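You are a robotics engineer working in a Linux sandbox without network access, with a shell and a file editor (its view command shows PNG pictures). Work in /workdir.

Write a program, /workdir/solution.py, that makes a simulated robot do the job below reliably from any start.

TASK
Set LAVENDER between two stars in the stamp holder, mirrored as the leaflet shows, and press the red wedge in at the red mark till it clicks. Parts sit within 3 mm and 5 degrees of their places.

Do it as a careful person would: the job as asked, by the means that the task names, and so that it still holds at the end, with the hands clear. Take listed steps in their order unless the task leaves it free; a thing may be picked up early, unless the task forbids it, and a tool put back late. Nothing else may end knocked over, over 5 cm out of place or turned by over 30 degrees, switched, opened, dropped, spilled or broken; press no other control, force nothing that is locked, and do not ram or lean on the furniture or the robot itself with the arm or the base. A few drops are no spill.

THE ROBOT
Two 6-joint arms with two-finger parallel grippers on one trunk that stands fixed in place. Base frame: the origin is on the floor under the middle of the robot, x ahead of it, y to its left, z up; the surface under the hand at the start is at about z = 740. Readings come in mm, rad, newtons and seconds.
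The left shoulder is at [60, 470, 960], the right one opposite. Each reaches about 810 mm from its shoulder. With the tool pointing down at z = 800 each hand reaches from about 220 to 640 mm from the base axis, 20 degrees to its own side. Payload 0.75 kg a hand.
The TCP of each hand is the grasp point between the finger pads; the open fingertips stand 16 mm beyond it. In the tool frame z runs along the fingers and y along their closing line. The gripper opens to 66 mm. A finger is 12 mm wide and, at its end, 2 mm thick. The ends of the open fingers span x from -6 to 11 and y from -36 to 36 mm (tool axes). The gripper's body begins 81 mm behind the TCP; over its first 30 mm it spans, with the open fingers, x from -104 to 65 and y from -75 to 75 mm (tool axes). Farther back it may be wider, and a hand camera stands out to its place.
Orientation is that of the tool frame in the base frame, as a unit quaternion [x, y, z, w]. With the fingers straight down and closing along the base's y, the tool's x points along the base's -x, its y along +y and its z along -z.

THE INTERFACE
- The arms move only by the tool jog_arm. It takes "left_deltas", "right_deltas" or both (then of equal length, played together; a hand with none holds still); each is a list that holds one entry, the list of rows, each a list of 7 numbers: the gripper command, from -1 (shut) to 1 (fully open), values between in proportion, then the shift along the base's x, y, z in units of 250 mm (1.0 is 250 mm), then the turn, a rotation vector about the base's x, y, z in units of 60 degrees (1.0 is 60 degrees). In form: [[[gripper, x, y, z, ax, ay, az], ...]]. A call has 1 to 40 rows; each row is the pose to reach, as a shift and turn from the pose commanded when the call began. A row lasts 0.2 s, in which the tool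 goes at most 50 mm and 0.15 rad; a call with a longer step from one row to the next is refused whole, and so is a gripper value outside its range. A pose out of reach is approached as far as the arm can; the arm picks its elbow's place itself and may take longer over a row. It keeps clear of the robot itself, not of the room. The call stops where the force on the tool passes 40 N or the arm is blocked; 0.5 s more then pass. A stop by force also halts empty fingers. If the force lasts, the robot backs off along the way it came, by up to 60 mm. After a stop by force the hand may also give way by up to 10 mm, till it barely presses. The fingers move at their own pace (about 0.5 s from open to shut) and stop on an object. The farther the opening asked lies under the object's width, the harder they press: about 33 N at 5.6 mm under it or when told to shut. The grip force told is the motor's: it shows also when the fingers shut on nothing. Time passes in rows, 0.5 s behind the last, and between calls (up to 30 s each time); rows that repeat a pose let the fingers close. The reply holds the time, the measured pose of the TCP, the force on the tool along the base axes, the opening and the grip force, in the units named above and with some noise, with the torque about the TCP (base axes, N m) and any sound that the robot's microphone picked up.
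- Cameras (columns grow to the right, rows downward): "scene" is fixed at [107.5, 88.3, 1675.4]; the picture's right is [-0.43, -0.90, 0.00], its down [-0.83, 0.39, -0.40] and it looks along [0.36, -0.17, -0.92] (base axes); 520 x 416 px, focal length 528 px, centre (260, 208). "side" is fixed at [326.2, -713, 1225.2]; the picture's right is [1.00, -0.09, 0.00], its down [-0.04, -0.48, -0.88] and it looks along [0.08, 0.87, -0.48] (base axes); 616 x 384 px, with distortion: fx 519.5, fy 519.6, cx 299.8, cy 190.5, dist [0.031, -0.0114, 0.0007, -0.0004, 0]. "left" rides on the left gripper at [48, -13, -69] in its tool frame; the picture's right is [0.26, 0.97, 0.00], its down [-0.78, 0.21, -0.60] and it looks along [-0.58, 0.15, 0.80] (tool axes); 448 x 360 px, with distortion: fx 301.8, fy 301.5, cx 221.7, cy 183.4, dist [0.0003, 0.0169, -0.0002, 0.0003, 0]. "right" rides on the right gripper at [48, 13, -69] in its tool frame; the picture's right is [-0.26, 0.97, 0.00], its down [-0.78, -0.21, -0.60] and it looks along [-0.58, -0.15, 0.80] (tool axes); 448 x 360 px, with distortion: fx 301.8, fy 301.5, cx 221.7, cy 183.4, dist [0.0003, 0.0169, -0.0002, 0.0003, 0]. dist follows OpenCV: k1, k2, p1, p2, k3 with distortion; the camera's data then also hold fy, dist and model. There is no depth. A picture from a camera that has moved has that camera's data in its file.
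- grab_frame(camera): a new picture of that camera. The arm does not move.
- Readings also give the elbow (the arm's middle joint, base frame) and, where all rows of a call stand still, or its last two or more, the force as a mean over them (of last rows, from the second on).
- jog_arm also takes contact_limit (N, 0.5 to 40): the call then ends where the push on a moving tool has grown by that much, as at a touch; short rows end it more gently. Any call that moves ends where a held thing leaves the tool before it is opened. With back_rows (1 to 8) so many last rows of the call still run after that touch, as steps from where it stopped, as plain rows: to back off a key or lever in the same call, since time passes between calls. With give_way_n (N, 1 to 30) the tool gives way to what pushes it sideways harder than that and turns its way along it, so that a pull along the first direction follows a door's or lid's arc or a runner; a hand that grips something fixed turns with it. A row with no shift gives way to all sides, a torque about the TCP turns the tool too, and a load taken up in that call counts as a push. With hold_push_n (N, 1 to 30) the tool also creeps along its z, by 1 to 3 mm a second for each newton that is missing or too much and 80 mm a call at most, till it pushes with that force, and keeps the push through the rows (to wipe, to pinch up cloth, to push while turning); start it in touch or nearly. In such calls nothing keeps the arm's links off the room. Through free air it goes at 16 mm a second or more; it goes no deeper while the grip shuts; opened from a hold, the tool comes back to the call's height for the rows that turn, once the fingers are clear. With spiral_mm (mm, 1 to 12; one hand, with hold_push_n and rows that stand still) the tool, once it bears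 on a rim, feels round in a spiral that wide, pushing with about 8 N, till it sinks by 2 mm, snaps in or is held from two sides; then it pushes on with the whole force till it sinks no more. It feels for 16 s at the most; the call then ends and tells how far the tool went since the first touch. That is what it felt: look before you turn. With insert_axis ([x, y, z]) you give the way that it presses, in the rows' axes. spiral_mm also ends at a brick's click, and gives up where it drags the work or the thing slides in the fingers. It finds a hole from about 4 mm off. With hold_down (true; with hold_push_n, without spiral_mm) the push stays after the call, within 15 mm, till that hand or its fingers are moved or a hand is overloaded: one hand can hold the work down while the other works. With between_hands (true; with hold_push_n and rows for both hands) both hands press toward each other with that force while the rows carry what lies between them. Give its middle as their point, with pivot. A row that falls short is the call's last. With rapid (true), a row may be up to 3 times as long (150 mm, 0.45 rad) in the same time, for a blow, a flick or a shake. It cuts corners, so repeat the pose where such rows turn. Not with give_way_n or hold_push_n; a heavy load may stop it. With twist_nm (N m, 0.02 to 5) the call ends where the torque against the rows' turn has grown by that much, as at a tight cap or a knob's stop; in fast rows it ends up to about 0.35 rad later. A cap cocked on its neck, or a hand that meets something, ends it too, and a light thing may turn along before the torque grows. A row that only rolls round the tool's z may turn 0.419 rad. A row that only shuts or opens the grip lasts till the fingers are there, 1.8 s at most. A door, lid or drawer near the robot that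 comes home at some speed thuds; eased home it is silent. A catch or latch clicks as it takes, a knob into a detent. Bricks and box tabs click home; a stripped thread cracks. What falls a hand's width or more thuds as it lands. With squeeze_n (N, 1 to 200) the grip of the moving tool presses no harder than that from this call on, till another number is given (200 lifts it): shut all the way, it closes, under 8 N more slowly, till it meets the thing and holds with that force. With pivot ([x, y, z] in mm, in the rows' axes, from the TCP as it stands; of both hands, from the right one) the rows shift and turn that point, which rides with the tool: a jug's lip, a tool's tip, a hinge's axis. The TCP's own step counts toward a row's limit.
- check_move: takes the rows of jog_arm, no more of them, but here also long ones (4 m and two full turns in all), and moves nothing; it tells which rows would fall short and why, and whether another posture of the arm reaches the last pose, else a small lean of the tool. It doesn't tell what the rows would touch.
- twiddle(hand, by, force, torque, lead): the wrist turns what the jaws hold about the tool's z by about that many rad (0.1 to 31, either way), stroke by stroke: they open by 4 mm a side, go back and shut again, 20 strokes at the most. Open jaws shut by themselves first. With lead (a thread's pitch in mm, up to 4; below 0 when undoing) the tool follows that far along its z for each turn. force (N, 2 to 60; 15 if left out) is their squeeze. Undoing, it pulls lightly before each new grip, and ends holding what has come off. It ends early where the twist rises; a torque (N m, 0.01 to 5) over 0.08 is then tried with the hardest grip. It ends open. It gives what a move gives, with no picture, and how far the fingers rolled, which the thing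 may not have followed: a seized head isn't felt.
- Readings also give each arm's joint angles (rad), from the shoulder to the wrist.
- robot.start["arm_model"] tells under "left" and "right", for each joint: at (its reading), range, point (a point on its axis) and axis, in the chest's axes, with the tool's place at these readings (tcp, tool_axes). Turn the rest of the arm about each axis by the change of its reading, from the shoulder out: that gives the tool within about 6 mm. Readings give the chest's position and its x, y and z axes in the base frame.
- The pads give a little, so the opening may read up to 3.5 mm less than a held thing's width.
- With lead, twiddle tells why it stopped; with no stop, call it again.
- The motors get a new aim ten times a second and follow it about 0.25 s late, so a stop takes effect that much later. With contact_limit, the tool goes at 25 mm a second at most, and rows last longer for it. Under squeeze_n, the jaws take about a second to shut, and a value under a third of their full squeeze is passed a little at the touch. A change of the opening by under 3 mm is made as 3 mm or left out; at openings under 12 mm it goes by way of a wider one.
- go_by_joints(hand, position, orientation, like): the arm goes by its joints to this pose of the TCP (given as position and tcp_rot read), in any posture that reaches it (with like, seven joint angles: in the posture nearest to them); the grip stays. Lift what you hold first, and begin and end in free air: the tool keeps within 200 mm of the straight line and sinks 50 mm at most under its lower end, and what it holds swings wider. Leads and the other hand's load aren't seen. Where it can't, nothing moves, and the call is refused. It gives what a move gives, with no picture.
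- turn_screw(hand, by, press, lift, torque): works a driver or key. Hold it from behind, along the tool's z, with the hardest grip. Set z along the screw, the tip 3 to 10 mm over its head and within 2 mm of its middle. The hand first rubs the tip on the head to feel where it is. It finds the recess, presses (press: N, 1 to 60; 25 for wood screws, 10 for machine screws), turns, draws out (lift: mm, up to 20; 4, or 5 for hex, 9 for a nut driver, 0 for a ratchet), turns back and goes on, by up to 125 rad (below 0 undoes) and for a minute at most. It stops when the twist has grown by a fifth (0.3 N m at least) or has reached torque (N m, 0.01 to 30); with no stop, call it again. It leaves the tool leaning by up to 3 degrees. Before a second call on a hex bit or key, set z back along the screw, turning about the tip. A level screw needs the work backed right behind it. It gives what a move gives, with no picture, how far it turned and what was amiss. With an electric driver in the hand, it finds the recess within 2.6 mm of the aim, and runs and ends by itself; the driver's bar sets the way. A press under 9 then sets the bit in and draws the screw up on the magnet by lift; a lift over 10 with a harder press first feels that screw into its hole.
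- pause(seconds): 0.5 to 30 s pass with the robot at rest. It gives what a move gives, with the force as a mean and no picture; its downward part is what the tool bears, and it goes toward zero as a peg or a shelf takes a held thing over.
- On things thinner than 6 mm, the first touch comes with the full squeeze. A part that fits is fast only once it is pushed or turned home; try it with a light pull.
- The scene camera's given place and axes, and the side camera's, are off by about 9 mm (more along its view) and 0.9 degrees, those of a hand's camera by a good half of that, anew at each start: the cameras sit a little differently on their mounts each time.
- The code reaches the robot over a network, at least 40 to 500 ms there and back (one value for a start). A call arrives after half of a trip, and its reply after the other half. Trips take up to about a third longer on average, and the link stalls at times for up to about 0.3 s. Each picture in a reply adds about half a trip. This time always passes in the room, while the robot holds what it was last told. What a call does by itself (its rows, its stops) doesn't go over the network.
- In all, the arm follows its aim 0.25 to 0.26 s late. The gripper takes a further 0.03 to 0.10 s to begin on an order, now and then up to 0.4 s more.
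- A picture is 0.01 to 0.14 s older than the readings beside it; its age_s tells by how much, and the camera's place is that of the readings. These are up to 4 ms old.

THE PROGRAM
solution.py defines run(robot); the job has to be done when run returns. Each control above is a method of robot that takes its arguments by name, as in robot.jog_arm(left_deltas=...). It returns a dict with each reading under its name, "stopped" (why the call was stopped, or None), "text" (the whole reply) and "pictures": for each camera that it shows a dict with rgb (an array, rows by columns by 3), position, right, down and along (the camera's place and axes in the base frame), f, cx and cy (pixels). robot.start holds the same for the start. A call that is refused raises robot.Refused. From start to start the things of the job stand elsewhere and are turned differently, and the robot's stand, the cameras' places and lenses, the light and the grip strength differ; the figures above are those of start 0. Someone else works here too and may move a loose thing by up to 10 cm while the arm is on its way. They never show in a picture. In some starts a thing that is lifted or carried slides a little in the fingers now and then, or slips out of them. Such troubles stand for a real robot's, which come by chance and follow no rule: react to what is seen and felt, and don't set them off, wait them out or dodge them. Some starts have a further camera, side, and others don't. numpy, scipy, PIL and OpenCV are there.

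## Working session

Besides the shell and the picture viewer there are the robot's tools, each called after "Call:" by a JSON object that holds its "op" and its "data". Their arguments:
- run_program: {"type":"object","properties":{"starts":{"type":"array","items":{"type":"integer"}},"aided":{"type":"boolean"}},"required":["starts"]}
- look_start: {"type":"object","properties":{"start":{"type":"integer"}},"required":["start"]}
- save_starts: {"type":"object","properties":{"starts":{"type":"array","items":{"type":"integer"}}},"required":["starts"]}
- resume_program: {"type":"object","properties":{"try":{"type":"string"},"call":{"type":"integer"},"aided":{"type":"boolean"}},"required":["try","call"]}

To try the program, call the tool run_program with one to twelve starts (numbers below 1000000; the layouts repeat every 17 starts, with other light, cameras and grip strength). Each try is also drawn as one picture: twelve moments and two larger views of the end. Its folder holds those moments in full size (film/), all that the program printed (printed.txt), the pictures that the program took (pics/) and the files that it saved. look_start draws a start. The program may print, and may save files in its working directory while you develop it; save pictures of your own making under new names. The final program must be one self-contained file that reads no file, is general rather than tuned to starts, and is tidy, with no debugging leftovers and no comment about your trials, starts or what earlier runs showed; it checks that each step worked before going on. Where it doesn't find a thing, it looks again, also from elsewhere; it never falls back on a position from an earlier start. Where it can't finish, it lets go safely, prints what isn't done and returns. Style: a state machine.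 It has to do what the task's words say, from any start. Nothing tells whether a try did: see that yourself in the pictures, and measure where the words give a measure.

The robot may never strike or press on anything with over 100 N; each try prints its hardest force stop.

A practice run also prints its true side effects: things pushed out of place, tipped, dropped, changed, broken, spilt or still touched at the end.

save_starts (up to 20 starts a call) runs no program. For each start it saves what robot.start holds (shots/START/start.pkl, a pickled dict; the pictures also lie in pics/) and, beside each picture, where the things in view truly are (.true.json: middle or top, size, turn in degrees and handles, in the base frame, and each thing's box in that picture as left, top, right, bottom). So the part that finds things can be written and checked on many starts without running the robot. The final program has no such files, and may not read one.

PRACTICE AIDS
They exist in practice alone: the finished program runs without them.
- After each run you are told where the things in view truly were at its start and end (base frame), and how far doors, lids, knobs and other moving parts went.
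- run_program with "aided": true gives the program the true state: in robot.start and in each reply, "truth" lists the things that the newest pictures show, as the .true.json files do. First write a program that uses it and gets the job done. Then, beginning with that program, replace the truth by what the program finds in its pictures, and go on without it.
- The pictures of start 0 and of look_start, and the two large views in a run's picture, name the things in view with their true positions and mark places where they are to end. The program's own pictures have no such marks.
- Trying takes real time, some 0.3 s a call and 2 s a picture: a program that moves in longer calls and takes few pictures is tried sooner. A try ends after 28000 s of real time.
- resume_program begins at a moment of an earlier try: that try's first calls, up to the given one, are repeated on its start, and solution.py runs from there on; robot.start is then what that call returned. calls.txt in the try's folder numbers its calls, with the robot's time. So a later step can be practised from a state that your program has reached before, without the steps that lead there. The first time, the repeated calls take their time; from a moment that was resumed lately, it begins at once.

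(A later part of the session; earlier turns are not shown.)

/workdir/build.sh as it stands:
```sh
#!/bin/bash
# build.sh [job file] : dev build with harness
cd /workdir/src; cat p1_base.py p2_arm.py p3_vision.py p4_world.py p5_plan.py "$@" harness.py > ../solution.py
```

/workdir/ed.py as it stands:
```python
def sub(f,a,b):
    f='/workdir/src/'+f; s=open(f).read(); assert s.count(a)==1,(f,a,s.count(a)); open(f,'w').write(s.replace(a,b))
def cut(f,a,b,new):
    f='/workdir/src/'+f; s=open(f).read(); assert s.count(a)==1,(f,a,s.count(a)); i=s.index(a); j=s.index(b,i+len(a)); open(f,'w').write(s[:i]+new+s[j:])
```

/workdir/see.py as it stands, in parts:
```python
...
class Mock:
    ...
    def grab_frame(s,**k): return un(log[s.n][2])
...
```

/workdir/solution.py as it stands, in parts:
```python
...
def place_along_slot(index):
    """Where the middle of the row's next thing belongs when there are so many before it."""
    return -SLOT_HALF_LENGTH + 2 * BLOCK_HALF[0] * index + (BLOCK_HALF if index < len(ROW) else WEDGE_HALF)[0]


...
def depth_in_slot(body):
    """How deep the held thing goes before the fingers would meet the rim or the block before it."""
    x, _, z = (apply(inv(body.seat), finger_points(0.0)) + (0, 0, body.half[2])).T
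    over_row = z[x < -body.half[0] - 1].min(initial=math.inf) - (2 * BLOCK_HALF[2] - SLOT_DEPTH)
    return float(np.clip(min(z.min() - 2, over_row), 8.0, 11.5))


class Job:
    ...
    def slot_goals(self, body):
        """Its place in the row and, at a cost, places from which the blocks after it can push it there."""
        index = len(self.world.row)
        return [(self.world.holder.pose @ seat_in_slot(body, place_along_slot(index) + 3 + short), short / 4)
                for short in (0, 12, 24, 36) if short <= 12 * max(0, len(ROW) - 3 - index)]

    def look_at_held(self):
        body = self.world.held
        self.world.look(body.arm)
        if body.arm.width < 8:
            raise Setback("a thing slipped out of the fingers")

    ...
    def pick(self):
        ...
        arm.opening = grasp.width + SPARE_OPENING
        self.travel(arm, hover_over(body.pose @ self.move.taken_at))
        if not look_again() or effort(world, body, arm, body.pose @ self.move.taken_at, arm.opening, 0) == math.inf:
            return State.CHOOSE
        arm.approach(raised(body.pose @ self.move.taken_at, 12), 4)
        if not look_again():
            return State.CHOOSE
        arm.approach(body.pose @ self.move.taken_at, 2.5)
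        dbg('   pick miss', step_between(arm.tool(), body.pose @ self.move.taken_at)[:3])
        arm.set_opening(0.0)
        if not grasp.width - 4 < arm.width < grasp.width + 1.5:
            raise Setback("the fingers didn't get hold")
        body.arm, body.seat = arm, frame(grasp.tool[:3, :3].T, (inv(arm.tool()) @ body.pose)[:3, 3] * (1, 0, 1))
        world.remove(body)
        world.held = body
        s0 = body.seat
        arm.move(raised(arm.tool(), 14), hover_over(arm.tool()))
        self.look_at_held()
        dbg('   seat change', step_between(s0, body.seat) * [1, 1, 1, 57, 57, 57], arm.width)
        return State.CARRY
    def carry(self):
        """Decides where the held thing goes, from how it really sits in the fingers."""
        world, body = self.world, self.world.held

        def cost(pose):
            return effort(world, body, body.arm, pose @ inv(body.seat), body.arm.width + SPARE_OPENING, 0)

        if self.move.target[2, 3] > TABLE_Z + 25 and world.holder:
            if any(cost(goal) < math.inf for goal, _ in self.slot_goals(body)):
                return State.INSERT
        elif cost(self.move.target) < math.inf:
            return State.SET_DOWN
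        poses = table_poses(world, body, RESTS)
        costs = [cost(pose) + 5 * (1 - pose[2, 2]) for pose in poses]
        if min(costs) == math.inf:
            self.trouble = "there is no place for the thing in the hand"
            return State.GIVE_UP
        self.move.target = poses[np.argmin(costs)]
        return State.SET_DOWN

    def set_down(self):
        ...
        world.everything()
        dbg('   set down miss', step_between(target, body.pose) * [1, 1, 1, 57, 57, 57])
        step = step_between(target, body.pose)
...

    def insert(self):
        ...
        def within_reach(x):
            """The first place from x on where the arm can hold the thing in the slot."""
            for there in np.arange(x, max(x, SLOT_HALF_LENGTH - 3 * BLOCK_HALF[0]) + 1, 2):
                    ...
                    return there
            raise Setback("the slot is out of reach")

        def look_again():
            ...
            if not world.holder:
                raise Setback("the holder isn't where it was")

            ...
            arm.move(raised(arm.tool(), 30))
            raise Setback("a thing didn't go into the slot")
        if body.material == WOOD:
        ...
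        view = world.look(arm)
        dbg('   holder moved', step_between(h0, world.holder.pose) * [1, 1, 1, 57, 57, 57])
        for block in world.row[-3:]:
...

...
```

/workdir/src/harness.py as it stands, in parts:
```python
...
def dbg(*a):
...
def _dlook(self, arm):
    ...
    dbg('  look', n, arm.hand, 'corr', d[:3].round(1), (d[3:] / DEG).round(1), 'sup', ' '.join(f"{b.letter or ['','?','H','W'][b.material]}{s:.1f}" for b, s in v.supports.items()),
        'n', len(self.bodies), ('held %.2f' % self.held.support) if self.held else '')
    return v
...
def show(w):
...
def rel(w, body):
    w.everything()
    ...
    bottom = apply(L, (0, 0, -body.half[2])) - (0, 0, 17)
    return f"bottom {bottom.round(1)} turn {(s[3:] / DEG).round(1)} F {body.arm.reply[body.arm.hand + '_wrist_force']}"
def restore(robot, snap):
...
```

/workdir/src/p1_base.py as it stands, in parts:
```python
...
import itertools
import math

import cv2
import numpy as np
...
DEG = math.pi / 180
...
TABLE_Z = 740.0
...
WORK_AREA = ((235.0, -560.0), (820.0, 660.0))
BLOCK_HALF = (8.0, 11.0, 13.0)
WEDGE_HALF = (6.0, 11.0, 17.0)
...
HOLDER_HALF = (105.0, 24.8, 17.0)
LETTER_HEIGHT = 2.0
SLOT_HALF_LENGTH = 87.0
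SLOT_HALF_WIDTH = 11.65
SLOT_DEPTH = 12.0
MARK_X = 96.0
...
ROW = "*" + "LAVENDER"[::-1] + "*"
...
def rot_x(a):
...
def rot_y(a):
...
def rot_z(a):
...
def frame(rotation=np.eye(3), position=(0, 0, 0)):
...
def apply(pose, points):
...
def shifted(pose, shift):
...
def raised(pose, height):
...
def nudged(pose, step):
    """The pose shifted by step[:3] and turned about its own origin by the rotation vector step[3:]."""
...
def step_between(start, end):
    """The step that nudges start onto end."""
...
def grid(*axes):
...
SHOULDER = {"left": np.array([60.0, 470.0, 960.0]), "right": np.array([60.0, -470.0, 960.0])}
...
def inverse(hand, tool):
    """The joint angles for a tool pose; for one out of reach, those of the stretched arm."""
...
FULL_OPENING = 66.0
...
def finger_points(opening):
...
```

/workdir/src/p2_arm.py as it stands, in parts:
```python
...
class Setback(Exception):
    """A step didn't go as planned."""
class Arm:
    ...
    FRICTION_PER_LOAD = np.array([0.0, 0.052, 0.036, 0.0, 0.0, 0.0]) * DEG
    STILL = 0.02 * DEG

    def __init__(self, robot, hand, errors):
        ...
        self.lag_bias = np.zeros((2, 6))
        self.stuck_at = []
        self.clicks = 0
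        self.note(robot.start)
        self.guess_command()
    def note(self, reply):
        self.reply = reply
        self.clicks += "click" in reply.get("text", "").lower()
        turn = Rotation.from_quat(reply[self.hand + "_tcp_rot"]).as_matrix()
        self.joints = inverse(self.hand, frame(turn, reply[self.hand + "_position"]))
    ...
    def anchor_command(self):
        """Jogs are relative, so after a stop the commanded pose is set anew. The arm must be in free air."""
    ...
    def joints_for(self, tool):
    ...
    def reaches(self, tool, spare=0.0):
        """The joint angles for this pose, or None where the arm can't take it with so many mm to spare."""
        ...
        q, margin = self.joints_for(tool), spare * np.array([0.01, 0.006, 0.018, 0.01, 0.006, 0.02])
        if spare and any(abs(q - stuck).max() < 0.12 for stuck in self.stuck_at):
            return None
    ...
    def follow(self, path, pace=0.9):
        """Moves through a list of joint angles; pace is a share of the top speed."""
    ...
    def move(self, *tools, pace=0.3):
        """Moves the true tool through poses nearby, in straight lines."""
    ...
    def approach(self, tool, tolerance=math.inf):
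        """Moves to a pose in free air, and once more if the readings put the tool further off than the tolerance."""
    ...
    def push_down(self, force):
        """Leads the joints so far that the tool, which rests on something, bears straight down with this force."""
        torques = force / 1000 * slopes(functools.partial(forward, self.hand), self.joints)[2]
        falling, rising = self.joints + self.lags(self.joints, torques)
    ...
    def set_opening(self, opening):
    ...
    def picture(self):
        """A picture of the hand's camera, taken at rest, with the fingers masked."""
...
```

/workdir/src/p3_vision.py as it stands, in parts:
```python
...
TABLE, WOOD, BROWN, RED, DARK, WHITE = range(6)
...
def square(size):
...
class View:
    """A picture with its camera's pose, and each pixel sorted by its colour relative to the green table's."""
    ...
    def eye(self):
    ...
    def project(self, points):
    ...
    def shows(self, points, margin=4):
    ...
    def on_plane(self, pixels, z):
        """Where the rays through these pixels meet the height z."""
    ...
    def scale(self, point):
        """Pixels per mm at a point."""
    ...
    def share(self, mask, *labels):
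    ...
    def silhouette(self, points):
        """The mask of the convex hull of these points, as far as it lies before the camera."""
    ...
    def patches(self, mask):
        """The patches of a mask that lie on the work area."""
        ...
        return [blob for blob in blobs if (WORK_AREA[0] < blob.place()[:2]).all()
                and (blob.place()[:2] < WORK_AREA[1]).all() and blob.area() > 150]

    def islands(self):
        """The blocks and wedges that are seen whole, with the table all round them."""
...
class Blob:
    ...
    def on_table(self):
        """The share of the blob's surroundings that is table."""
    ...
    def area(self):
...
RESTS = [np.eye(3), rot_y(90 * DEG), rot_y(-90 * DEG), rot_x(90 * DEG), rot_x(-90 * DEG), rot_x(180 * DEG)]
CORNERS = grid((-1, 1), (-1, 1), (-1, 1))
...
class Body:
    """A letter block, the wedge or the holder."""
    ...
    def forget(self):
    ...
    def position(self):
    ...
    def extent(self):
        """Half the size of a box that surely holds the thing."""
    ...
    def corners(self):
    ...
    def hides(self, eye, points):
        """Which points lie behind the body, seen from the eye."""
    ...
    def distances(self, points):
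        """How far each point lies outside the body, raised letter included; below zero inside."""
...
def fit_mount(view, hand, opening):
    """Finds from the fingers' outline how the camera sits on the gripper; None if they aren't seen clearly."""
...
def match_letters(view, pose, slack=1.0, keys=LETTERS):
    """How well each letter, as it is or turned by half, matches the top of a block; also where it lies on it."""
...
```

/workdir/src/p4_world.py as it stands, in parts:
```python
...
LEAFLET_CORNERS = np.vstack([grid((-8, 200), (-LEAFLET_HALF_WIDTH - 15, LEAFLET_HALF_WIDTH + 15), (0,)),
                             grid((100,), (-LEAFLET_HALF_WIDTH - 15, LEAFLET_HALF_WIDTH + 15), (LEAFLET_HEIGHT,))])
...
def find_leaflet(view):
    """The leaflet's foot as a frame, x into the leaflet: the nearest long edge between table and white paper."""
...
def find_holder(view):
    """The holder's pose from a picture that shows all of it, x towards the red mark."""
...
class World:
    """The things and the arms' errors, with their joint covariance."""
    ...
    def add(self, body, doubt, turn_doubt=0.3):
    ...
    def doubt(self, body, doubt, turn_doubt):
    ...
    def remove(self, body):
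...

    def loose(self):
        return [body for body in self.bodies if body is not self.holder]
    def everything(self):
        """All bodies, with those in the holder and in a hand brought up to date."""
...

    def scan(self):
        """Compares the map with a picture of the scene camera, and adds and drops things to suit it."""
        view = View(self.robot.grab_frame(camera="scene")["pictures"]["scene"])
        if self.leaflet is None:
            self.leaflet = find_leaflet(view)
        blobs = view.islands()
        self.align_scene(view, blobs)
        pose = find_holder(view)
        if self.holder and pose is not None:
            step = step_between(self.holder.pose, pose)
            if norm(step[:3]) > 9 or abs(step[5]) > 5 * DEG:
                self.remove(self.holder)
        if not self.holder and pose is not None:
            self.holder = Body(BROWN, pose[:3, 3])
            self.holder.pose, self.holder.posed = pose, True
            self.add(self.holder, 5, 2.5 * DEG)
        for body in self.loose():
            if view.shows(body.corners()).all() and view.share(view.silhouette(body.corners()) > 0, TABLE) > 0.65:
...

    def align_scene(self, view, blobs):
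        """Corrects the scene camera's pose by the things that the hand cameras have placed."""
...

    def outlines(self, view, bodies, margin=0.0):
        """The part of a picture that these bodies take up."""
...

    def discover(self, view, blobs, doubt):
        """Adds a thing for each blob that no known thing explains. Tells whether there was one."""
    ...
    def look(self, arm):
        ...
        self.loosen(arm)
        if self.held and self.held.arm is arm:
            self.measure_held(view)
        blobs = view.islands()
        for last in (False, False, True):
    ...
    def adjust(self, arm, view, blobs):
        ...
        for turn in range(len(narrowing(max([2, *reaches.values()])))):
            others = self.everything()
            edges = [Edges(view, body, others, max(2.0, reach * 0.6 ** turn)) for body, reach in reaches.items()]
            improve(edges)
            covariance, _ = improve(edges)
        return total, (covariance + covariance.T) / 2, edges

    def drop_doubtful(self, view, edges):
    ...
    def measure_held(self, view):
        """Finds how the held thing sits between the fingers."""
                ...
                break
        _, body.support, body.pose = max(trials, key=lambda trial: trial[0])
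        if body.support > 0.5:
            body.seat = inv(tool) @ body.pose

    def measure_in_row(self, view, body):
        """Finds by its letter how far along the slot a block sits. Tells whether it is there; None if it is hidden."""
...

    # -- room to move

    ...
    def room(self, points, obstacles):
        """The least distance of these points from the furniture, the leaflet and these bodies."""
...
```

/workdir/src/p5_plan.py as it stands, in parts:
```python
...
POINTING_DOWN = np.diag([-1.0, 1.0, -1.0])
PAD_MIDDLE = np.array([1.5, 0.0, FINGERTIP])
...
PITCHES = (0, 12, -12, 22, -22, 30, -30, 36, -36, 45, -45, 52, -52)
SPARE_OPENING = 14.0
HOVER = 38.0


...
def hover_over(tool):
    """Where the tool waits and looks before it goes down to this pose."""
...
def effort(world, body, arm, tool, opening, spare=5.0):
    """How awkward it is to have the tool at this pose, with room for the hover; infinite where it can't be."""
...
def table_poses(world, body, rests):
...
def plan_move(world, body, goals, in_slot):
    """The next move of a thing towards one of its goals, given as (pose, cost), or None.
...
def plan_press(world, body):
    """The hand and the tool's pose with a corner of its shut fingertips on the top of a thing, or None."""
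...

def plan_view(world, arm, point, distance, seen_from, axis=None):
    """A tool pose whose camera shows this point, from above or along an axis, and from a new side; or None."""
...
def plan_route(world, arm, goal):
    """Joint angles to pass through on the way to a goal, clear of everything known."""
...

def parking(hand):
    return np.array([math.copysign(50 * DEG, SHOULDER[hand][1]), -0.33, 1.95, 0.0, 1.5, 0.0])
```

View /workdir/v/a.png

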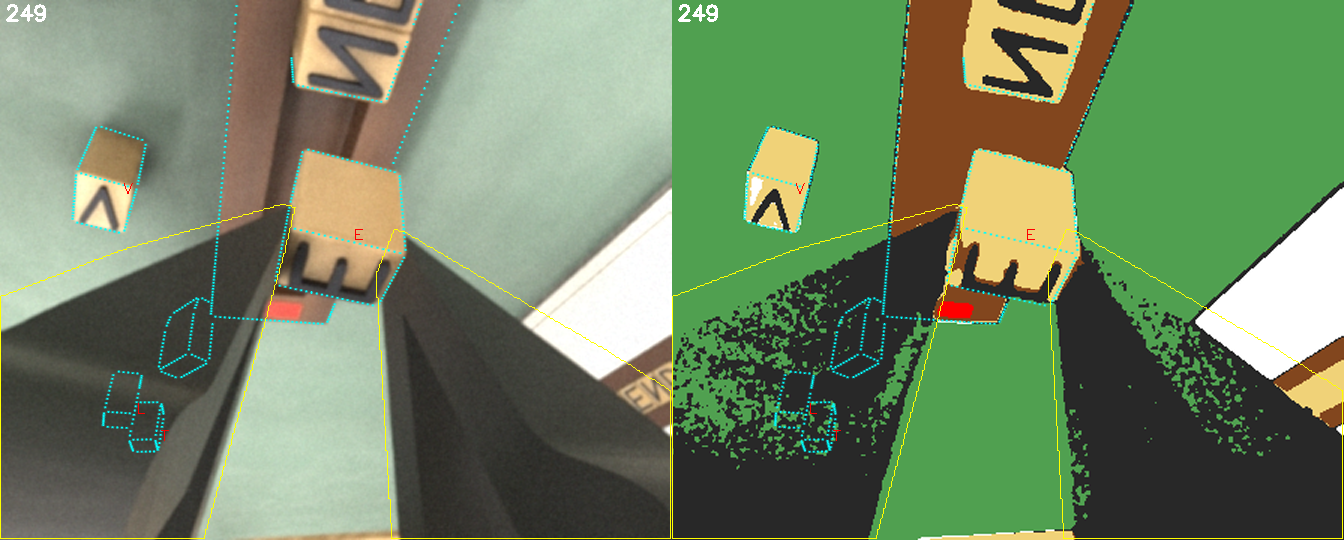

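```bash
cd /workdir; python3 - <<'E'
from ed import *
cut('p4_world.py','    def scan(self):','    def align_scene','''    def scan(self):
        """Compares the map with a picture of the scene camera, and adds and drops things to suit it."""
        view = View(self.robot.grab_frame(camera="scene")["pictures"]["scene"])
        leaflet = find_leaflet(view)
        if leaflet is not None:
            self.leaflet = leaflet
        blobs = view.islands()
        self.align_scene(view, blobs)
        self.track_holder(view)
        for body in self.loose():
            if view.shows(body.corners()).all() and view.share(view.silhouette(body.corners()) > 0, TABLE) > 0.65:
                self.remove(body)
        self.discover(view, blobs, 4)
        self.discover_touching(view)
        return view

''')
cut('p4_world.py','    def outlines(self, view, bodies','    def discover(self, view','''    # -- what the map doesn't explain

    def outlines(self, view, bodies, margin=0.0):
        """The part of a picture that these bodies take up."""
        mask = np.zeros_like(view.labels)
        for body in bodies:
            mask |= view.silhouette(apply(body.pose, CORNERS * (body.extent() + margin)))
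        return mask

    def explained(self, view):
        """The part of a picture that the fingers, the leaflet and the small things take up."""
        mask = view.covered | self.outlines(view, [body for body in self.everything() if body is not self.holder], 3)
        return mask if self.leaflet is None else mask | view.silhouette(apply(self.leaflet, LEAFLET_CORNERS))

    def holder_has_moved(self, view):
        """Whether a picture shows the table in the holder's place, or the holder elsewhere."""
        free = self.explained(view) == 0
        bare = free & (view.labels == TABLE) & (self.outlines(view, [self.holder], -3) > 0)
        brown = free & (view.labels == BROWN) & (self.outlines(view, [self.holder], 6) == 0)
        return (bare.sum() > 500 * view.scale(self.holder.position) ** 2
                or any(blob.area() * blob.fill > 1000 and blob.on_table() > 0.25 for blob in view.patches(brown)))

    def track_holder(self, view):
        """Places the holder anew if it has moved; it drops off the map until a picture shows all of it."""
        pose = find_holder(view)
        if self.holder:
            step = np.zeros(6) if pose is None else step_between(self.holder.pose, pose)
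            if norm(step[:3]) > 9 or abs(step[5]) > 5 * DEG or (pose is None and self.holder_has_moved(view)):
                self.remove(self.holder)
        if not self.holder and pose is not None:
            self.holder = Body(BROWN, pose[:3, 3])
            self.holder.pose, self.holder.posed = pose, True
            self.add(self.holder, 5, 2.5 * DEG)

    def leftovers(self, view):
        """The wooden and red patches of a picture that nothing on the map explains."""
        free = self.explained(view) == 0
        letter_stroke = square(int(4 * view.focal[0] / (view.eye[2] - TABLE_Z)) | 1)
        wood = cv2.morphologyEx(np.uint8((view.labels == WOOD) & (view.light > 0.85)), cv2.MORPH_CLOSE, letter_stroke)
        red = view.labels == RED
        if self.holder:
            mark = grid((MARK_X - 9, MARK_X + 9), (-15, 15), HOLDER_HALF[2:])
            free &= view.silhouette(apply(self.holder.pose, mark)) == 0
            red &= (view.light > 0.75) | (self.outlines(view, [self.holder], 2) == 0)
        return [blob for mask in (wood > 0, red) for blob in view.patches(mask & free)
                if blob.material and blob.area() < 5000]

    def on_holder(self, blob):
        point = blob.view.on_plane(blob.middle, RIM_Z + 10)[0]
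        return bool(self.holder) and (abs(apply(inv(self.holder.pose), point)) < self.holder.half + 3)[:2].all()

    def discover_touching(self, view):
        """Adds the things on the table that don't stand free in this picture."""
        self.discover(view, [blob for blob in self.leftovers(view)
                             if blob.on_table() > 0.3 and not self.on_holder(blob)], 6)

''')
sub('p4_world.py','''        if self.held and self.held.arm is arm:
            self.measure_held(view)
''','''        if self.held and self.held.arm is arm:
            self.measure_held(view)
''')
sub('p4_world.py','''        others = self.everything()
        start, trials = body.pose, []
''','''        others = self.everything()
        if not body.posed:
            view.covered |= self.outlines(view, [body], 3)
            return
        start, trials = body.pose, []
''')
sub('p4_world.py','''        _, body.support, body.pose = max(trials, key=lambda trial: trial[0])
        if body.support > 0.5:
''','''        _, support, body.pose = max(trials, key=lambda trial: trial[0])
        dbg('   held', round(support, 2))
        if support > 0.5:
''')
sub('harness.py',""", ('held %.2f' % self.held.support) if self.held else '')""",")")
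cut('p4_world.py','    def measure_in_row(','    # -- room to move','''    def is_seated(self, view, body):
        """Whether a picture shows a thing of the row in its place. A block's letter also tells just where it sits."""
        others = [other for other in self.everything() if other is not body]
        top = apply(body.pose, grid((-5, 0, 5), (-8, 0, 8), body.extent()[2:]))
        if not view.shows(top).all() or any(other.hides(view.eye, top).any() for other in others):
            return False
        if body.material == RED:
            head = apply(body.pose, grid((-4.5, 4.5), (-9, 9), body.half[2] - np.array([0, 6])))
            dbg('   row wedge', round(view.share(view.silhouette(head) > 0, RED), 2))
            return view.share(view.silhouette(head) > 0, RED) > 0.75
        score, (x, y) = match_letters(view, body.pose, 7, [(body.letter, False)])[body.letter, False]
        dbg('   row', body.letter, round(score, 2), 'at', round(body.seat[0, 3] + x, 1), y)
        if score < 0.72 or abs(y) > 2.5:
            return False
        body.seat = shifted(body.seat, (x, 0, 0))
        return True

''')
sub('p1_base.py','LETTER_HEIGHT = 2.0\n','RIM_Z = TABLE_Z + 2 * HOLDER_HALF[2]\nLETTER_HEIGHT = 2.0\n')
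sub('p3_vision.py','''                and (blob.place()[:2] < WORK_AREA[1]).all() and blob.area() > 150]''',
'''                and (blob.place()[:2] < WORK_AREA[1]).all() and blob.area() > 150
                and self.eye[2] - TABLE_Z > 0.35 * norm(self.eye - blob.place())]''')
sub('p2_arm.py','''        self.clicks += "click" in reply.get("text", "").lower()
''','''        self.clicks += bool(re.search("heard:.*(snap|click)", reply.get("text", "")))
''')
sub('p1_base.py','import math\n','import math\nimport re\n')
sub('p2_arm.py','''        torques = force / 1000 * slopes''','''        torques = self.GIVE_TO_FORCE * force / 1000 * slopes''')
sub('p2_arm.py','''    STILL = 0.02 * DEG
''','''    GIVE_TO_FORCE = 1.4
    STILL = 0.02 * DEG
''')
sub('p5_plan.py','''def plan_view(world''','''def plan_grab(world, body, yaws):
    """The hand and the tool's pose to grab a thing of unknown pose as low as can be, closing along a yaw; or None."""
    others, options = world.everything(), []
    for arm, yaw, quarter, pitch in itertools.product(world.arms.values(), yaws, range(4), PITCHES[:-2]):
        turn = rot_z(yaw + quarter * 90 * DEG) @ POINTING_DOWN @ rot_y(pitch * DEG)
        tool = frame(turn, (*body.position[:2], TABLE_Z + 6) - turn @ PAD_MIDDLE)
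        if arm.reaches(raised(tool, 30), 5) is None:
            continue
        swept = np.vstack([finger_points(opening) for opening in (GRAB_OPENING, 40.0, 30.0, 20.0)])
        height = next((z for z in np.arange(0, 50, 1.5) if world.room(apply(raised(tool, z), swept), others) > 1), None)
        if height is not None:
            tool = raised(tool, height)
            options.append((effort(world, body, arm, tool, GRAB_OPENING) + height / 3, arm, tool))
    cost, arm, tool = min(options, key=lambda option: option[0], default=(math.inf, None, None))
    return (arm, tool) if cost < math.inf else None


def plan_view(world''')
sub('p5_plan.py','SPARE_OPENING = 14.0\n','SPARE_OPENING = 14.0\nGRAB_OPENING = 50.0\n')
cut('p5_plan.py','def parking(hand):','\n\n\n','''def parking(hand, loaded=False):
    """The joint angles of an arm out of the way; with a load it stays low over the table."""
    side = np.sign(SHOULDER[hand][1])
    if loaded:
        return inverse(hand, frame(POINTING_DOWN, (340, 400 * side, TABLE_Z + 85)))
    return np.array([50 * DEG * side, -0.33, 1.95, 0.0, 1.5, 0.0])''')
E
cat > src/p6_job.py <<'E'
# ---------------------------------------------------------------- the job

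State = enum.Enum("State", "PREPARE SURVEY CHOOSE SEARCH PICK FISH CARRY SET_DOWN INSERT INSPECT PRESS "
                           "RECOVER FINISH DONE")

MOST_STEPS, MOST_SETBACKS, MOST_SEARCHES = 400, 12, 6
EMPTY_WIDTH = 5.0
ENTRY_GAP = 8.0
# The way into the slot, for the lower edge of the tilted thing: across the slot, depth, tilt.
# That edge dips in well clear of its wall and slides up to it, which lines the other edge up.
OVER_SLOT = (7.6, -4.0, 9 * DEG)
INTO_SLOT = [(7.6, 4.5, 9 * DEG), (14.0, 6.0, 9 * DEG), (13.0, 7.5, 4.5 * DEG)]
PRESS_FORCES = (8, 15, 21, 27, 33)


def place_along_slot(index):
    """Where the middle of the row's next thing belongs when there are so many before it."""
    return -SLOT_HALF_LENGTH + 2 * BLOCK_HALF[0] * index + (BLOCK_HALF if index < len(ROW) else WEDGE_HALF)[0]


def seat_in_slot(body, x):
    return frame(position=(x, 0, HOLDER_HALF[2] - SLOT_DEPTH + body.half[2]))


def depth_in_slot(body):
    """How deep the held thing goes before the fingers would meet the rim or the block before it."""
    x, _, z = (apply(inv(body.seat), finger_points(0.0)) + (0, 0, body.half[2])).T
    over_row = z[x < -body.half[0] - 1].min(initial=math.inf) - (2 * BLOCK_HALF[2] - SLOT_DEPTH)
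    return float(np.clip(min(z.min() - 2, over_row), 8.0, 11.5))


class Job:
    """The state machine: each state is a method that returns the next state or raises a Setback."""

    def __init__(self, robot):
        self.robot, self.world = robot, World(robot)
        self.arms = self.world.arms
        self.active = self.move = self.target = self.stray = None
        self.setbacks = self.searches = self.insertions = self.presses = self.inspected = 0
        self.locked, self.trouble = False, "it took too many steps"

    def run(self):
        state = State.PREPARE
        for step in itertools.count():
            if state is State.DONE:
                return
            if step > MOST_STEPS or self.setbacks > MOST_SETBACKS:
                state = State.FINISH
            dbg('STATE', state.name, len(self.robot.log))
            try:
                state = getattr(self, state.name.lower())()
            except Exception as setback:
                dbg('SETBACK', setback if isinstance(setback, Setback) else traceback.format_exc())
                self.setbacks, self.trouble = self.setbacks + 1, str(setback)
                state = State.DONE if state is State.FINISH else State.RECOVER

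    # -- moves and looks that the states share

    def is_loaded(self, arm):
        return bool(self.world.held) and self.world.held.arm is arm

    def park(self, arm):
        arm.follow(plan_route(self.world, arm, parking(arm.hand, self.is_loaded(arm))))
        if not arm.command_known:
            arm.anchor_command()
        if self.active is arm and not self.is_loaded(arm):
            self.active = None

    def travel(self, arm, tool):
        if self.active not in (None, arm):
            self.park(self.active)
        self.active = arm
        arm.follow(plan_route(self.world, arm, arm.joints_for(tool)))

    def let_go(self, arm):
        self.world.held = None
        arm.set_opening(min(arm.width + SPARE_OPENING, FULL_OPENING))
        arm.move(raised(arm.tool(), 15), raised(arm.tool(), HOVER))

    def look(self, arm):
        world = self.world
        view = world.look(arm)
        if self.is_loaded(arm) and arm.width < EMPTY_WIDTH:
            raise Setback("a thing slipped out of the fingers")
        if world.holder and world.holder_has_moved(view):
            raise Setback("the holder isn't where it was")
        return view

    def look_at_holder(self, arm):
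        view = self.look(arm)
        if view.supports.get(self.world.holder, 0) < 0.5:
            raise Setback("the holder isn't seen clearly")
        return view

    def view_from(self, arm, point, distance, seen_from, axis=None):
        tool = plan_view(self.world, arm, point, distance, seen_from, axis)
        if tool is None:
            return None
        calibrate = not arm.mount_known and not self.is_loaded(arm)
        if not self.is_loaded(arm):
            arm.opening = 40.0 if calibrate else FULL_OPENING
        self.travel(arm, tool)
        if calibrate:
            mount = fit_mount(arm.picture(), arm.hand, arm.width)
            if mount is not None:
                arm.mount, arm.mount_known = mount, True
            arm.set_opening(FULL_OPENING)
        return self.look(arm)

    def nearer_arms(self, point):
        return sorted(self.arms.values(), key=lambda arm: norm(point - SHOULDER[arm.hand]) - 60 * (arm is self.active))

    def view_of(self, point, distance, seen_from, axis=None):
        """A picture of a point, each time from another side and by whichever hand can take it; or None."""
        views = (self.view_from(arm, point, distance + more, seen_from, axis)
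                 for more in (0, 75) for arm in self.nearer_arms(point))
        return next(filter(None, views), None)

    def visit_unknown(self, visits):
        """Looks closely, up to so many times in all, at every thing whose pose or letter is in doubt."""
        for _ in range(40):
            unknown = [body for body in self.world.loose() if not body.understood and len(body.seen_from) < visits]
            if not unknown:
                return
            hand = (self.active or self.arms["left"]).tool()[:3, 3]
            body = min(unknown, key=lambda body: norm(body.position - hand)
                       + 1000 * (self.nearer_arms(body.position)[0] is not self.active))
            lying = body.posed and abs(body.pose[2, 2]) < 0.5
            axis = body.pose[:3, 2 if body.material == WOOD else 1] if lying else None
            if not self.view_of(body.position, 175, body.seen_from, axis):
                body.seen_from.append(np.zeros(3))

    def is_wanted(self, body):
        index = len(self.world.row)
        return body.material == RED if index == len(ROW) else body.letter == ROW[index]

    def slot_goals(self, body):
        """Its place in the row and, at a cost, places from which the blocks after it can push it there."""
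        index = len(self.world.row)
        return [(self.world.holder.pose @ seat_in_slot(body, place_along_slot(index) + 3 + short), short / 4)
                for short in (0, 12, 24, 36) if short <= 12 * max(0, len(ROW) - 3 - index)]

    def lift(self, arm, body, seat):
        body.arm, body.seat = arm, seat
        self.world.held, self.insertions = body, 0
        arm.move(raised(arm.tool(), 14), hover_over(arm.tool()))
        self.look(arm)

    # -- the states

    def prepare(self):
        for arm in self.arms.values():
            arm.opening = 40.0
            arm.follow([parking(arm.hand)])
            arm.anchor_command()
        self.world.scan()
        return State.SURVEY

    def survey(self):
        """Lets each hand that hasn't yet done so look over its side of the table, which also measures its errors."""
        world = self.world
        for arm in self.arms.values():
            near = sorted(world.loose(), key=lambda body: norm(body.position - SHOULDER[arm.hand]))[:7]
            middle = np.mean([body.position for body in near] or [(450, 0, TABLE_Z)], 0)
            seen_from = []
            for distance in (300, 220) if not arm.surveyed else ():
                self.view_from(arm, middle, distance, seen_from)
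            if world.holder and not arm.surveyed:
                self.view_from(arm, world.holder.position, 230, seen_from)
            arm.surveyed = True
        return State.CHOOSE

    def choose(self):
        """Plans the next move: the row's next thing if it can be had, else whatever may bring it to light."""
        world = self.world
        if world.holder is None:
            return State.SEARCH
        if len(world.row) > len(ROW):
            return State.PRESS
        if len(world.row) == len(ROW) != self.inspected:
            return State.INSPECT
        self.visit_unknown(2)
        show(world)
        wanted = [body for body in world.loose() if body.posed and self.is_wanted(body)]
        fallen = [body for body in world.loose() if body.material == WOOD and body.understood and not body.upright]
        moves = [plan_move(world, body, self.slot_goals(body), True) for body in wanted]
        if not any(moves):
            moves = [plan_move(world, body, [(pose, 0.0) for pose in table_poses(world, body, RESTS[:1])], False)
                     for body in fallen]
        if any(moves):
            self.move = min(filter(None, moves), key=lambda move: move.cost)
            dbg('MOVE', self.move.body.letter, self.move.body.position.round(), self.move.grasp.arm.hand, self.move.grasp.pitch, 'cost', round(self.move.cost, 1), 'to', self.move.target[:3, 3].round())
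            return State.PICK
        awkward = wanted + fallen + [body for body in world.loose() if not body.posed]
        if awkward and self.searches in (2, 4):
            self.searches += 1
            self.stray = awkward[0].position
            world.remove(awkward[0])
            return State.FISH
        return State.SEARCH

    def search(self):
        """Looks for what is missing, each time more thoroughly."""
        world = self.world
        self.searches += 1
        if self.searches > MOST_SEARCHES:
            self.trouble = "the holder or the next part can't be found or reached"
            return State.FINISH
        if self.active:
            self.park(self.active)
        world.scan()
        if self.searches > 1:
            for arm in self.arms.values():
                arm.shunned.clear()
            for body in world.loose():
                if body.letter not in tuple(ROW):
                    body.certainty = 0.0
                    body.seen_from.clear()
        for y, x in grid(range(-400, 501, 180), (360, 590)) if self.searches in (3, 5) else ():
            view = self.view_of(np.array([x, y, TABLE_Z]), 280, [])
            if view and not world.holder:
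                world.track_holder(view)
            if view:
                world.discover_touching(view)
        self.visit_unknown(4)
        return State.INSPECT if self.searches > 1 or not self.inspected else State.CHOOSE

    def pick(self):
        world, body, grasp = self.world, self.move.body, self.move.grasp
        arm, planned, letter = grasp.arm, body.pose, body.letter

        def tool():
            return body.pose @ self.move.taken_at

        def is_as_planned():
            self.look(arm)
            step = step_between(planned, body.pose)
            return (body in world.bodies and body.posed and body.letter == letter
                    and norm(step[:3]) < 12 and norm(step[3:]) < 12 * DEG)

        arm.opening = grasp.width + SPARE_OPENING
        self.travel(arm, hover_over(tool()))
        if not is_as_planned() or effort(world, body, arm, tool(), arm.opening, 0) == math.inf:
            return State.CHOOSE
        arm.approach(raised(tool(), 12), 4)
        if not is_as_planned():
            arm.move(raised(arm.tool(), HOVER - 12))
            return State.CHOOSE
        arm.approach(tool(), 2.5)
        dbg('   pick miss', step_between(arm.tool(), tool())[:3])
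        arm.set_opening(0.0)
        if not grasp.width - 4 < arm.width < grasp.width + 1.5:
            dbg('   width', arm.width, grasp.width)
            arm.shunned.append(arm.joints)
            world.doubt(body, 5, 0.3)
            body.forget()
            raise Setback("the fingers didn't get hold")
        world.remove(body)
        self.target = self.move.target
        self.lift(arm, body, frame(grasp.tool[:3, :3].T, (inv(arm.tool()) @ body.pose)[:3, 3] * (1, 0, 1)))
        return State.CARRY

    def fish(self):
        """Grabs a thing that lies anyhow on the holder or against another, to put it on a free part of the table."""
        world = self.world
        view = self.view_of(self.stray, 160, [])
        blobs = world.leftovers(view) if view else []
        blob = min(blobs, key=lambda blob: norm(view.project(self.stray) - blob.middle), default=None)
        if blob is None or cv2.pointPolygonTest(blob.hull, view.project(self.stray), True) < -25 * view.scale(self.stray):
            return State.CHOOSE
        outline = view.on_plane(blob.hull, RIM_Z + 10 if world.on_holder(blob) else TABLE_Z + 16)[:, :2]
        middle, _, angle = cv2.minAreaRect(outline.astype(np.float32))
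        along = world.holder.pose[:2, 0]
        if world.on_holder(blob) and np.ptp(outline @ along) > 36:
            middle += along * (np.ptp(outline @ along) / 2 - 6)
        body = Body(blob.material, middle)
        grab = plan_grab(world, body, (angle * DEG, math.atan2(along[1], along[0])))
        if grab is None:
            raise Setback("a stray part can't be reached")
        arm, tool = grab
        dbg('   grab', arm.hand, apply(inv(world.holder.pose), apply(tool, PAD_MIDDLE)), tool[:3, 2], tool[:3, 1])
        arm.opening = GRAB_OPENING
        self.travel(arm, hover_over(raised(tool, 10)))
        self.look(arm)
        arm.approach(raised(tool, 12), 3)
        arm.approach(raised(tool, -1))
        arm.set_opening(0.0)
        if world.holder:
            world.doubt(world.holder, 2.0, DEG)
        if not EMPTY_WIDTH < arm.width < 40:
            arm.shunned.append(arm.joints)
            raise Setback("the fingers didn't get hold of a stray part")
        upright = rot_z(math.atan2(tool[1, 1], tool[0, 1]) - math.pi / 2)
        self.target = None
        self.lift(arm, body, inv(tool) @ frame(upright, apply(tool, PAD_MIDDLE) + (0, 0, body.half[2] - 11)))
        return State.CARRY

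    def carry(self):
        """Decides where the held thing goes, from how it really sits in the fingers."""
        world, body = self.world, self.world.held

        def cost(pose):
            return effort(world, body, body.arm, pose @ inv(body.seat), body.arm.width + SPARE_OPENING, 0)

        if self.target is not None and self.target[2, 3] > RIM_Z:
            if (world.holder and self.insertions < 2 and self.is_wanted(body)
                    and any(cost(goal) < math.inf for goal, _ in self.slot_goals(body))):
                return State.INSERT
        elif self.target is not None and cost(self.target) < math.inf:
            return State.SET_DOWN
        poses = table_poses(world, body, RESTS if body.posed else RESTS[:1])
        costs = [cost(pose) + 5 * (1 - pose[2, 2]) for pose in poses]
        if min(costs) == math.inf:
            self.trouble = "there is no place for the thing in the hand"
            return State.FINISH
        self.target = poses[np.argmin(costs)]
        return State.SET_DOWN

    def set_down(self):
        world, body, target = self.world, self.world.held, self.target
        arm = body.arm
        self.travel(arm, hover_over(target @ inv(body.seat)))
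        self.look(arm)
        if (effort(world, body, arm, target @ inv(body.seat), arm.width + SPARE_OPENING, 0) == math.inf
                or any(other.distances(target[None, :3, 3])[0] < 22 for other in world.bodies)):
            self.target = None
            return State.CARRY
        arm.approach(raised(target, 10) @ inv(body.seat))
        arm.move(raised(target, -1.5) @ inv(body.seat), pace=0.1)
        body.pose = nudged(target, step_between(target, arm.tool() @ body.seat) * (1, 1, 0, 0, 0, 1))
        dbg('   set down miss', step_between(target, arm.tool() @ body.seat) * [1, 1, 1, 57, 57, 57])
        world.add(body, *((2.5, 3 * DEG) if body.posed else (10.0, 0.3)))
        body.seen_from.clear()
        self.let_go(arm)
        self.look(arm)
        return State.CHOOSE if self.stray is None else State.INSPECT

    def insert(self):
        world, body = self.world, self.world.held
        arm, place = body.arm, place_along_slot(len(world.row))
        side = np.sign(apply(inv(world.holder.pose), SHOULDER[arm.hand])[1])

        def tool(x, across, depth, tilt=0.0):
            edge = frame(rot_x(-side * tilt), (x, side * across, HOLDER_HALF[2] - depth))
            return world.holder.pose @ edge @ frame(position=(0, -side, 1) * body.half) @ inv(body.seat)

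        def within_reach(x):
            """The first place from x on where the arm can hold the thing in the slot."""
            for there in np.arange(x, max(x, SLOT_HALF_LENGTH - 3 * BLOCK_HALF[0]) + 1, 2):
                if arm.reaches(tool(there, body.half[1], 9)) is not None:
                    return there
            raise Setback("the slot is out of reach")

        self.insertions += 1
        snug = max(place, world.row[-1].seat[0, 3] + BLOCK_HALF[0] + body.half[0]) if world.row else place
        if body.material == WOOD:
            entry = within_reach(min(snug + ENTRY_GAP, (snug + SLOT_HALF_LENGTH - body.half[0]) / 2))
        else:
            entry = min(snug, place + 2)
        over = max(entry, snug + ENTRY_GAP - 1)
        self.travel(arm, raised(tool(over, *OVER_SLOT), 24))
        self.look_at_holder(arm)
        dbg('   ', rel(world, body))
        within_reach(entry)
        arm.approach(tool(over, *OVER_SLOT))
        self.look_at_holder(arm)
        dbg('   ', rel(world, body))
        if norm(step_between(arm.tool(), tool(entry, *OVER_SLOT))[:2]) > 1.5:
            arm.approach(tool(entry, *OVER_SLOT))
            dbg('   again', rel(world, body))
        depth = depth_in_slot(body)
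        arm.move(*(tool(entry, *stage) for stage in INTO_SLOT), tool(entry, body.half[1], depth), pace=0.08)
        dbg('   in', round(depth, 1), rel(world, body))
        h0 = world.holder.pose  # dbg
        world.doubt(world.holder, 2.0, DEG)
        if arm.tool()[2, 3] > tool(entry, body.half[1], 3.5)[2, 3]:
            arm.shunned += [arm.joints] * (self.insertions > 1)
            raise Setback("a thing didn't go into the slot")
        if body.material == WOOD:
            place = within_reach(place - 2) + 2
            arm.move(tool(place - 2, body.half[1], depth), pace=0.08)
            dbg('   slid', rel(world, body))
        world.add_to_row(body, seat_in_slot(body, place))
        self.let_go(arm)
        view = self.look(arm)
        dbg('   holder moved', step_between(h0, world.holder.pose) * [1, 1, 1, 57, 57, 57])
        self.searches = 0
        return State.CHOOSE if all([world.is_seated(view, thing) for thing in world.row[-2:]]) else State.INSPECT

    def inspect(self):
        """Looks the holder over: the row ends at the first thing that isn't seen seated, and all else is stray."""
        world, views, seen_from = self.world, [], []
        if not world.holder:
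            return State.CARRY if world.held else State.SEARCH
        unconfirmed, unseen = list(world.row), grid(range(-90, 91, 30), (0,), (HOLDER_HALF[2] + 10,))
        while (unconfirmed or len(unseen)) and len(views) < 5:
            x = np.mean([*unseen[:, 0], *(body.seat[0, 3] for body in unconfirmed)])
            view = self.view_of(apply(world.holder.pose, (x, 0, HOLDER_HALF[2])), 200, seen_from)
            if view is None:
                break
            views.append(view)
            unconfirmed = [body for body in unconfirmed if not world.is_seated(view, body)]
            unseen = unseen[~view.shows(apply(world.holder.pose, unseen), 25)]
        if views and unconfirmed:
            del world.row[world.row.index(unconfirmed[0]):]
        self.inspected = len(world.row)
        strays = [view.on_plane(blob.middle, RIM_Z + 10)[0]
                  for view in views for blob in world.leftovers(view) if world.on_holder(blob)]
        self.stray = max(strays, key=lambda point: point @ world.holder.pose[:3, 0], default=None)
        dbg('   inspected', len(world.row), 'views', len(views), 'strays', [apply(inv(world.holder.pose), p).round() for p in strays])
        if not all(arm.surveyed for arm in self.arms.values()):
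            return State.SURVEY
        if self.stray is not None:
            self.target = None
        return State.CARRY if world.held else State.CHOOSE if self.stray is None else State.FISH

    def press(self):
        """Presses on the wedge with the shut fingertips, harder step by step, till it clicks."""
        world, wedge = self.world, self.world.row[-1]
        self.presses += 1
        world.everything()
        plan = plan_press(world, wedge)
        if plan is None or self.presses > 4:
            self.trouble = "the wedge can't be pressed home"
            return State.FINISH
        arm, tool = plan
        on_wedge = inv(world.holder.pose) @ tool

        def height():
            return (arm.tool() - world.holder.pose @ on_wedge)[2, 3]

        arm.opening = FULL_OPENING
        self.travel(arm, raised(tool, 45))
        self.look_at_holder(arm)
        arm.opening = 0.0
        arm.approach(raised(world.holder.pose @ on_wedge, 18), 1.5)
        self.look(arm)
        arm.approach(raised(world.holder.pose @ on_wedge, 12), 1.5)
        arm.move(raised(world.holder.pose @ on_wedge, -2), pace=0.08)
        dbg('   touch', arm.hand, len(self.robot.log), step_between(world.holder.pose @ on_wedge, arm.tool())[:3] @ world.holder.pose[:3, :3], arm.reply[arm.hand + '_wrist_force'])
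        clicks = arm.clicks
        try:
            for force in PRESS_FORCES:
                if arm.clicks == clicks and -4 < height() < 9.5:
                    arm.push_down(force)
                    dbg('   press', force, step_between(world.holder.pose @ on_wedge, arm.tool())[:3] @ world.holder.pose[:3, :3], arm.reply[arm.hand + '_wrist_force'], arm.clicks)
        finally:
            self.locked = arm.clicks > clicks
        stands_high = height() > 4
        arm.push_down(0)
        arm.move(raised(arm.tool(), HOVER))
        if self.locked:
            return State.FINISH
        if stands_high:
            world.row.pop()
        raise Setback("the wedge didn't click")

    def recover(self):
        """Takes the arms out of the way and looks at everything anew."""
        world = self.world
        if world.held and world.held.arm.width < EMPTY_WIDTH:
            world.held = None
        for arm in self.arms.values():
            if arm is self.active or not arm.command_known:
                if not self.is_loaded(arm):
                    arm.set_opening(min(arm.width + SPARE_OPENING, FULL_OPENING))
                arm.move(raised(arm.tool(), 25))
                self.park(arm)
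        world.scan()
        return State.FINISH if self.locked else State.INSPECT

    def finish(self):
        """Says what isn't done, puts down what is still held and takes the hands away."""
        world = self.world
        if not self.locked:
            print(f"Not done: {min(len(world.row), len(ROW))} of {len(ROW)} blocks are set and the wedge "
                  f"hasn't clicked; {self.trouble}.")
        if world.held:
            arm = world.held.arm
            self.park(arm)
            world.everything()
            arm.move(raised(arm.tool(), TABLE_Z - world.held.corners()[:, 2].min()), pace=0.1)
            self.let_go(arm)
        if self.active:
            self.park(self.active)
        world.scan()  # dbg
        return State.DONE


def run(robot):
    Job(robot).run()
E
python3 - <<'E'
import sys; sys.path.insert(0,'/workdir')
from ed import *
import re
for f in ('p2_arm.py',):
    s=open('/workdir/src/'+f).read().replace('stuck_at','shunned').replace('abs(q - stuck).max() < 0.12 for stuck in','abs(q - posture).max() < 0.12 for posture in'); open('/workdir/src/'+f,'w').write(s)
sub('p2_arm.py','        self.clicks = 0\n','        self.clicks, self.surveyed = 0, False\n')
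sub('p4_world.py','''    def loose(self):''','''    def add_to_row(self, body, seat):
        """A thing that is slid to its seat pushes those before it along."""
        body.seat = seat
        self.row.append(body)
        for before, after in zip(self.row[-2::-1], self.row[::-1]):
            before.seat[0, 3] = min(before.seat[0, 3], after.seat[0, 3] - after.half[0] - before.half[0])

    def loose(self):''')
E
./build.sh p6_job.py; python3 -m pyflakes solution.py 2>/dev/null | head; python3 -c "import ast;ast.parse(open('solution.py').read())"
```

```text
(no output)
```

```bash
cd /workdir; python3 - <<'E'
from ed import *
f='p6_job.py'
cut(f,'    def run(self):','    # -- moves and looks','''    def run(self):
        state = State.PREPARE
        for step in itertools.count():
            dbg('STATE', state.name, len(self.robot.log))
            try:
                state = getattr(self, state.name.lower())()
            except Exception as setback:
                dbg('SETBACK', setback if isinstance(setback, Setback) else traceback.format_exc())
                self.setbacks, self.trouble = self.setbacks + 1, str(setback)
                state = (State.DONE if state is State.FINISH else
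                         State.FINISH if state is State.RECOVER and self.setbacks > MOST_SETBACKS else State.RECOVER)
            if state is State.DONE:
                return
            if step > MOST_STEPS:
                state, self.trouble = State.FINISH, "it takes too many steps"

''')
sub(f,'''        self.locked, self.trouble = False, "it took too many steps"
''','''        self.locked = self.may_fish = False
        self.trouble = ""
''')
sub(f,'return State.FINISH if self.locked else State.INSPECT','return State.FINISH if self.locked or self.setbacks > MOST_SETBACKS else State.INSPECT')
sub(f,'''        if awkward and self.searches in (2, 4):
            self.searches += 1
            self.stray = awkward[0].position
''','''        if awkward and self.may_fish:
            self.stray, self.may_fish = awkward[0].position, False
''')
sub(f,'''        return State.INSPECT if self.searches > 1 or not self.inspected else State.CHOOSE
''','''        self.may_fish = self.searches > 1
        return State.INSPECT
''')
sub(f,'''        self.searches = 0
        return State.CHOOSE if all''','''        self.searches, self.may_fish = 0, False
        return State.CHOOSE if all''')
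sub(f,'''        blobs = world.leftovers(view) if view else []
        blob = min(blobs, key=lambda blob: norm(view.project(self.stray) - blob.middle), default=None)
        if blob is None or cv2.pointPolygonTest(blob.hull, view.project(self.stray), True) < -25 * view.scale(self.stray):
            return State.CHOOSE
''','''        blobs = [(norm(view.project(self.stray) - blob.middle) / view.scale(self.stray), blob)
                 for blob in (world.leftovers(view) if view else ())]
        distance, blob = min(blobs, key=lambda entry: entry[0], default=(math.inf, None))
        if distance > 45:
            return State.CHOOSE
''')
sub(f,'middle += along * (np.ptp(outline @ along) / 2 - 6)','middle = np.add(middle, along * (np.ptp(outline @ along) / 2 - 6))')
sub(f,'''            x = np.mean([*unseen[:, 0], *(body.seat[0, 3] for body in unconfirmed)])
''','''            x = 0.65 * [*unseen[:, 0], *(body.seat[0, 3] for body in unconfirmed)][0] if views else 0.0
''')
E
./build.sh p6_job.py; python3 -c "import ast;ast.parse(open('solution.py').read())"
cat > rep.py <<'E'
"""rep.py RUNGLOB: short report of runs"""
import sys,glob,re
for d in sorted(glob.glob('/workdir/runs/'+sys.argv[1]+'*')):
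    try: L=open(d+'/dev.txt').read().split('\n')
    except Exception: continue
    st=[l.split()[1:] for l in L if l.startswith('STATE')]
    short={'PREPARE':'','SURVEY':'v','CHOOSE':'','SEARCH':'S','PICK':'p','FISH':'F','CARRY':'','SET_DOWN':'d','INSERT':'i','INSPECT':'N','PRESS':'P','RECOVER':'R','FINISH':'.'}
    print(d.split('/')[-1],''.join(short[s[0]] for s in st),st[-1][1],'SNAP' if any('snap' in l for l in L) else 'nosnap',open(d+'/printed.txt').read().strip()[:150])
    n=0
    for i,l in enumerate(L):
        if l.startswith('STATE'): n=l.split()[2]
        if l.startswith('SETBACK'):
            t=l
            if 'Traceback' in l:
                j=i+1
                while L[j].startswith(' '): j+=1
                t=' | '.join(x.strip() for x in L[j-3:j+1])
            print('     ',n,t[:230])
        elif '!!' in l and 'snap' not in l: print('     ',l.strip()[:200])
E
```

```text
(no output)
```

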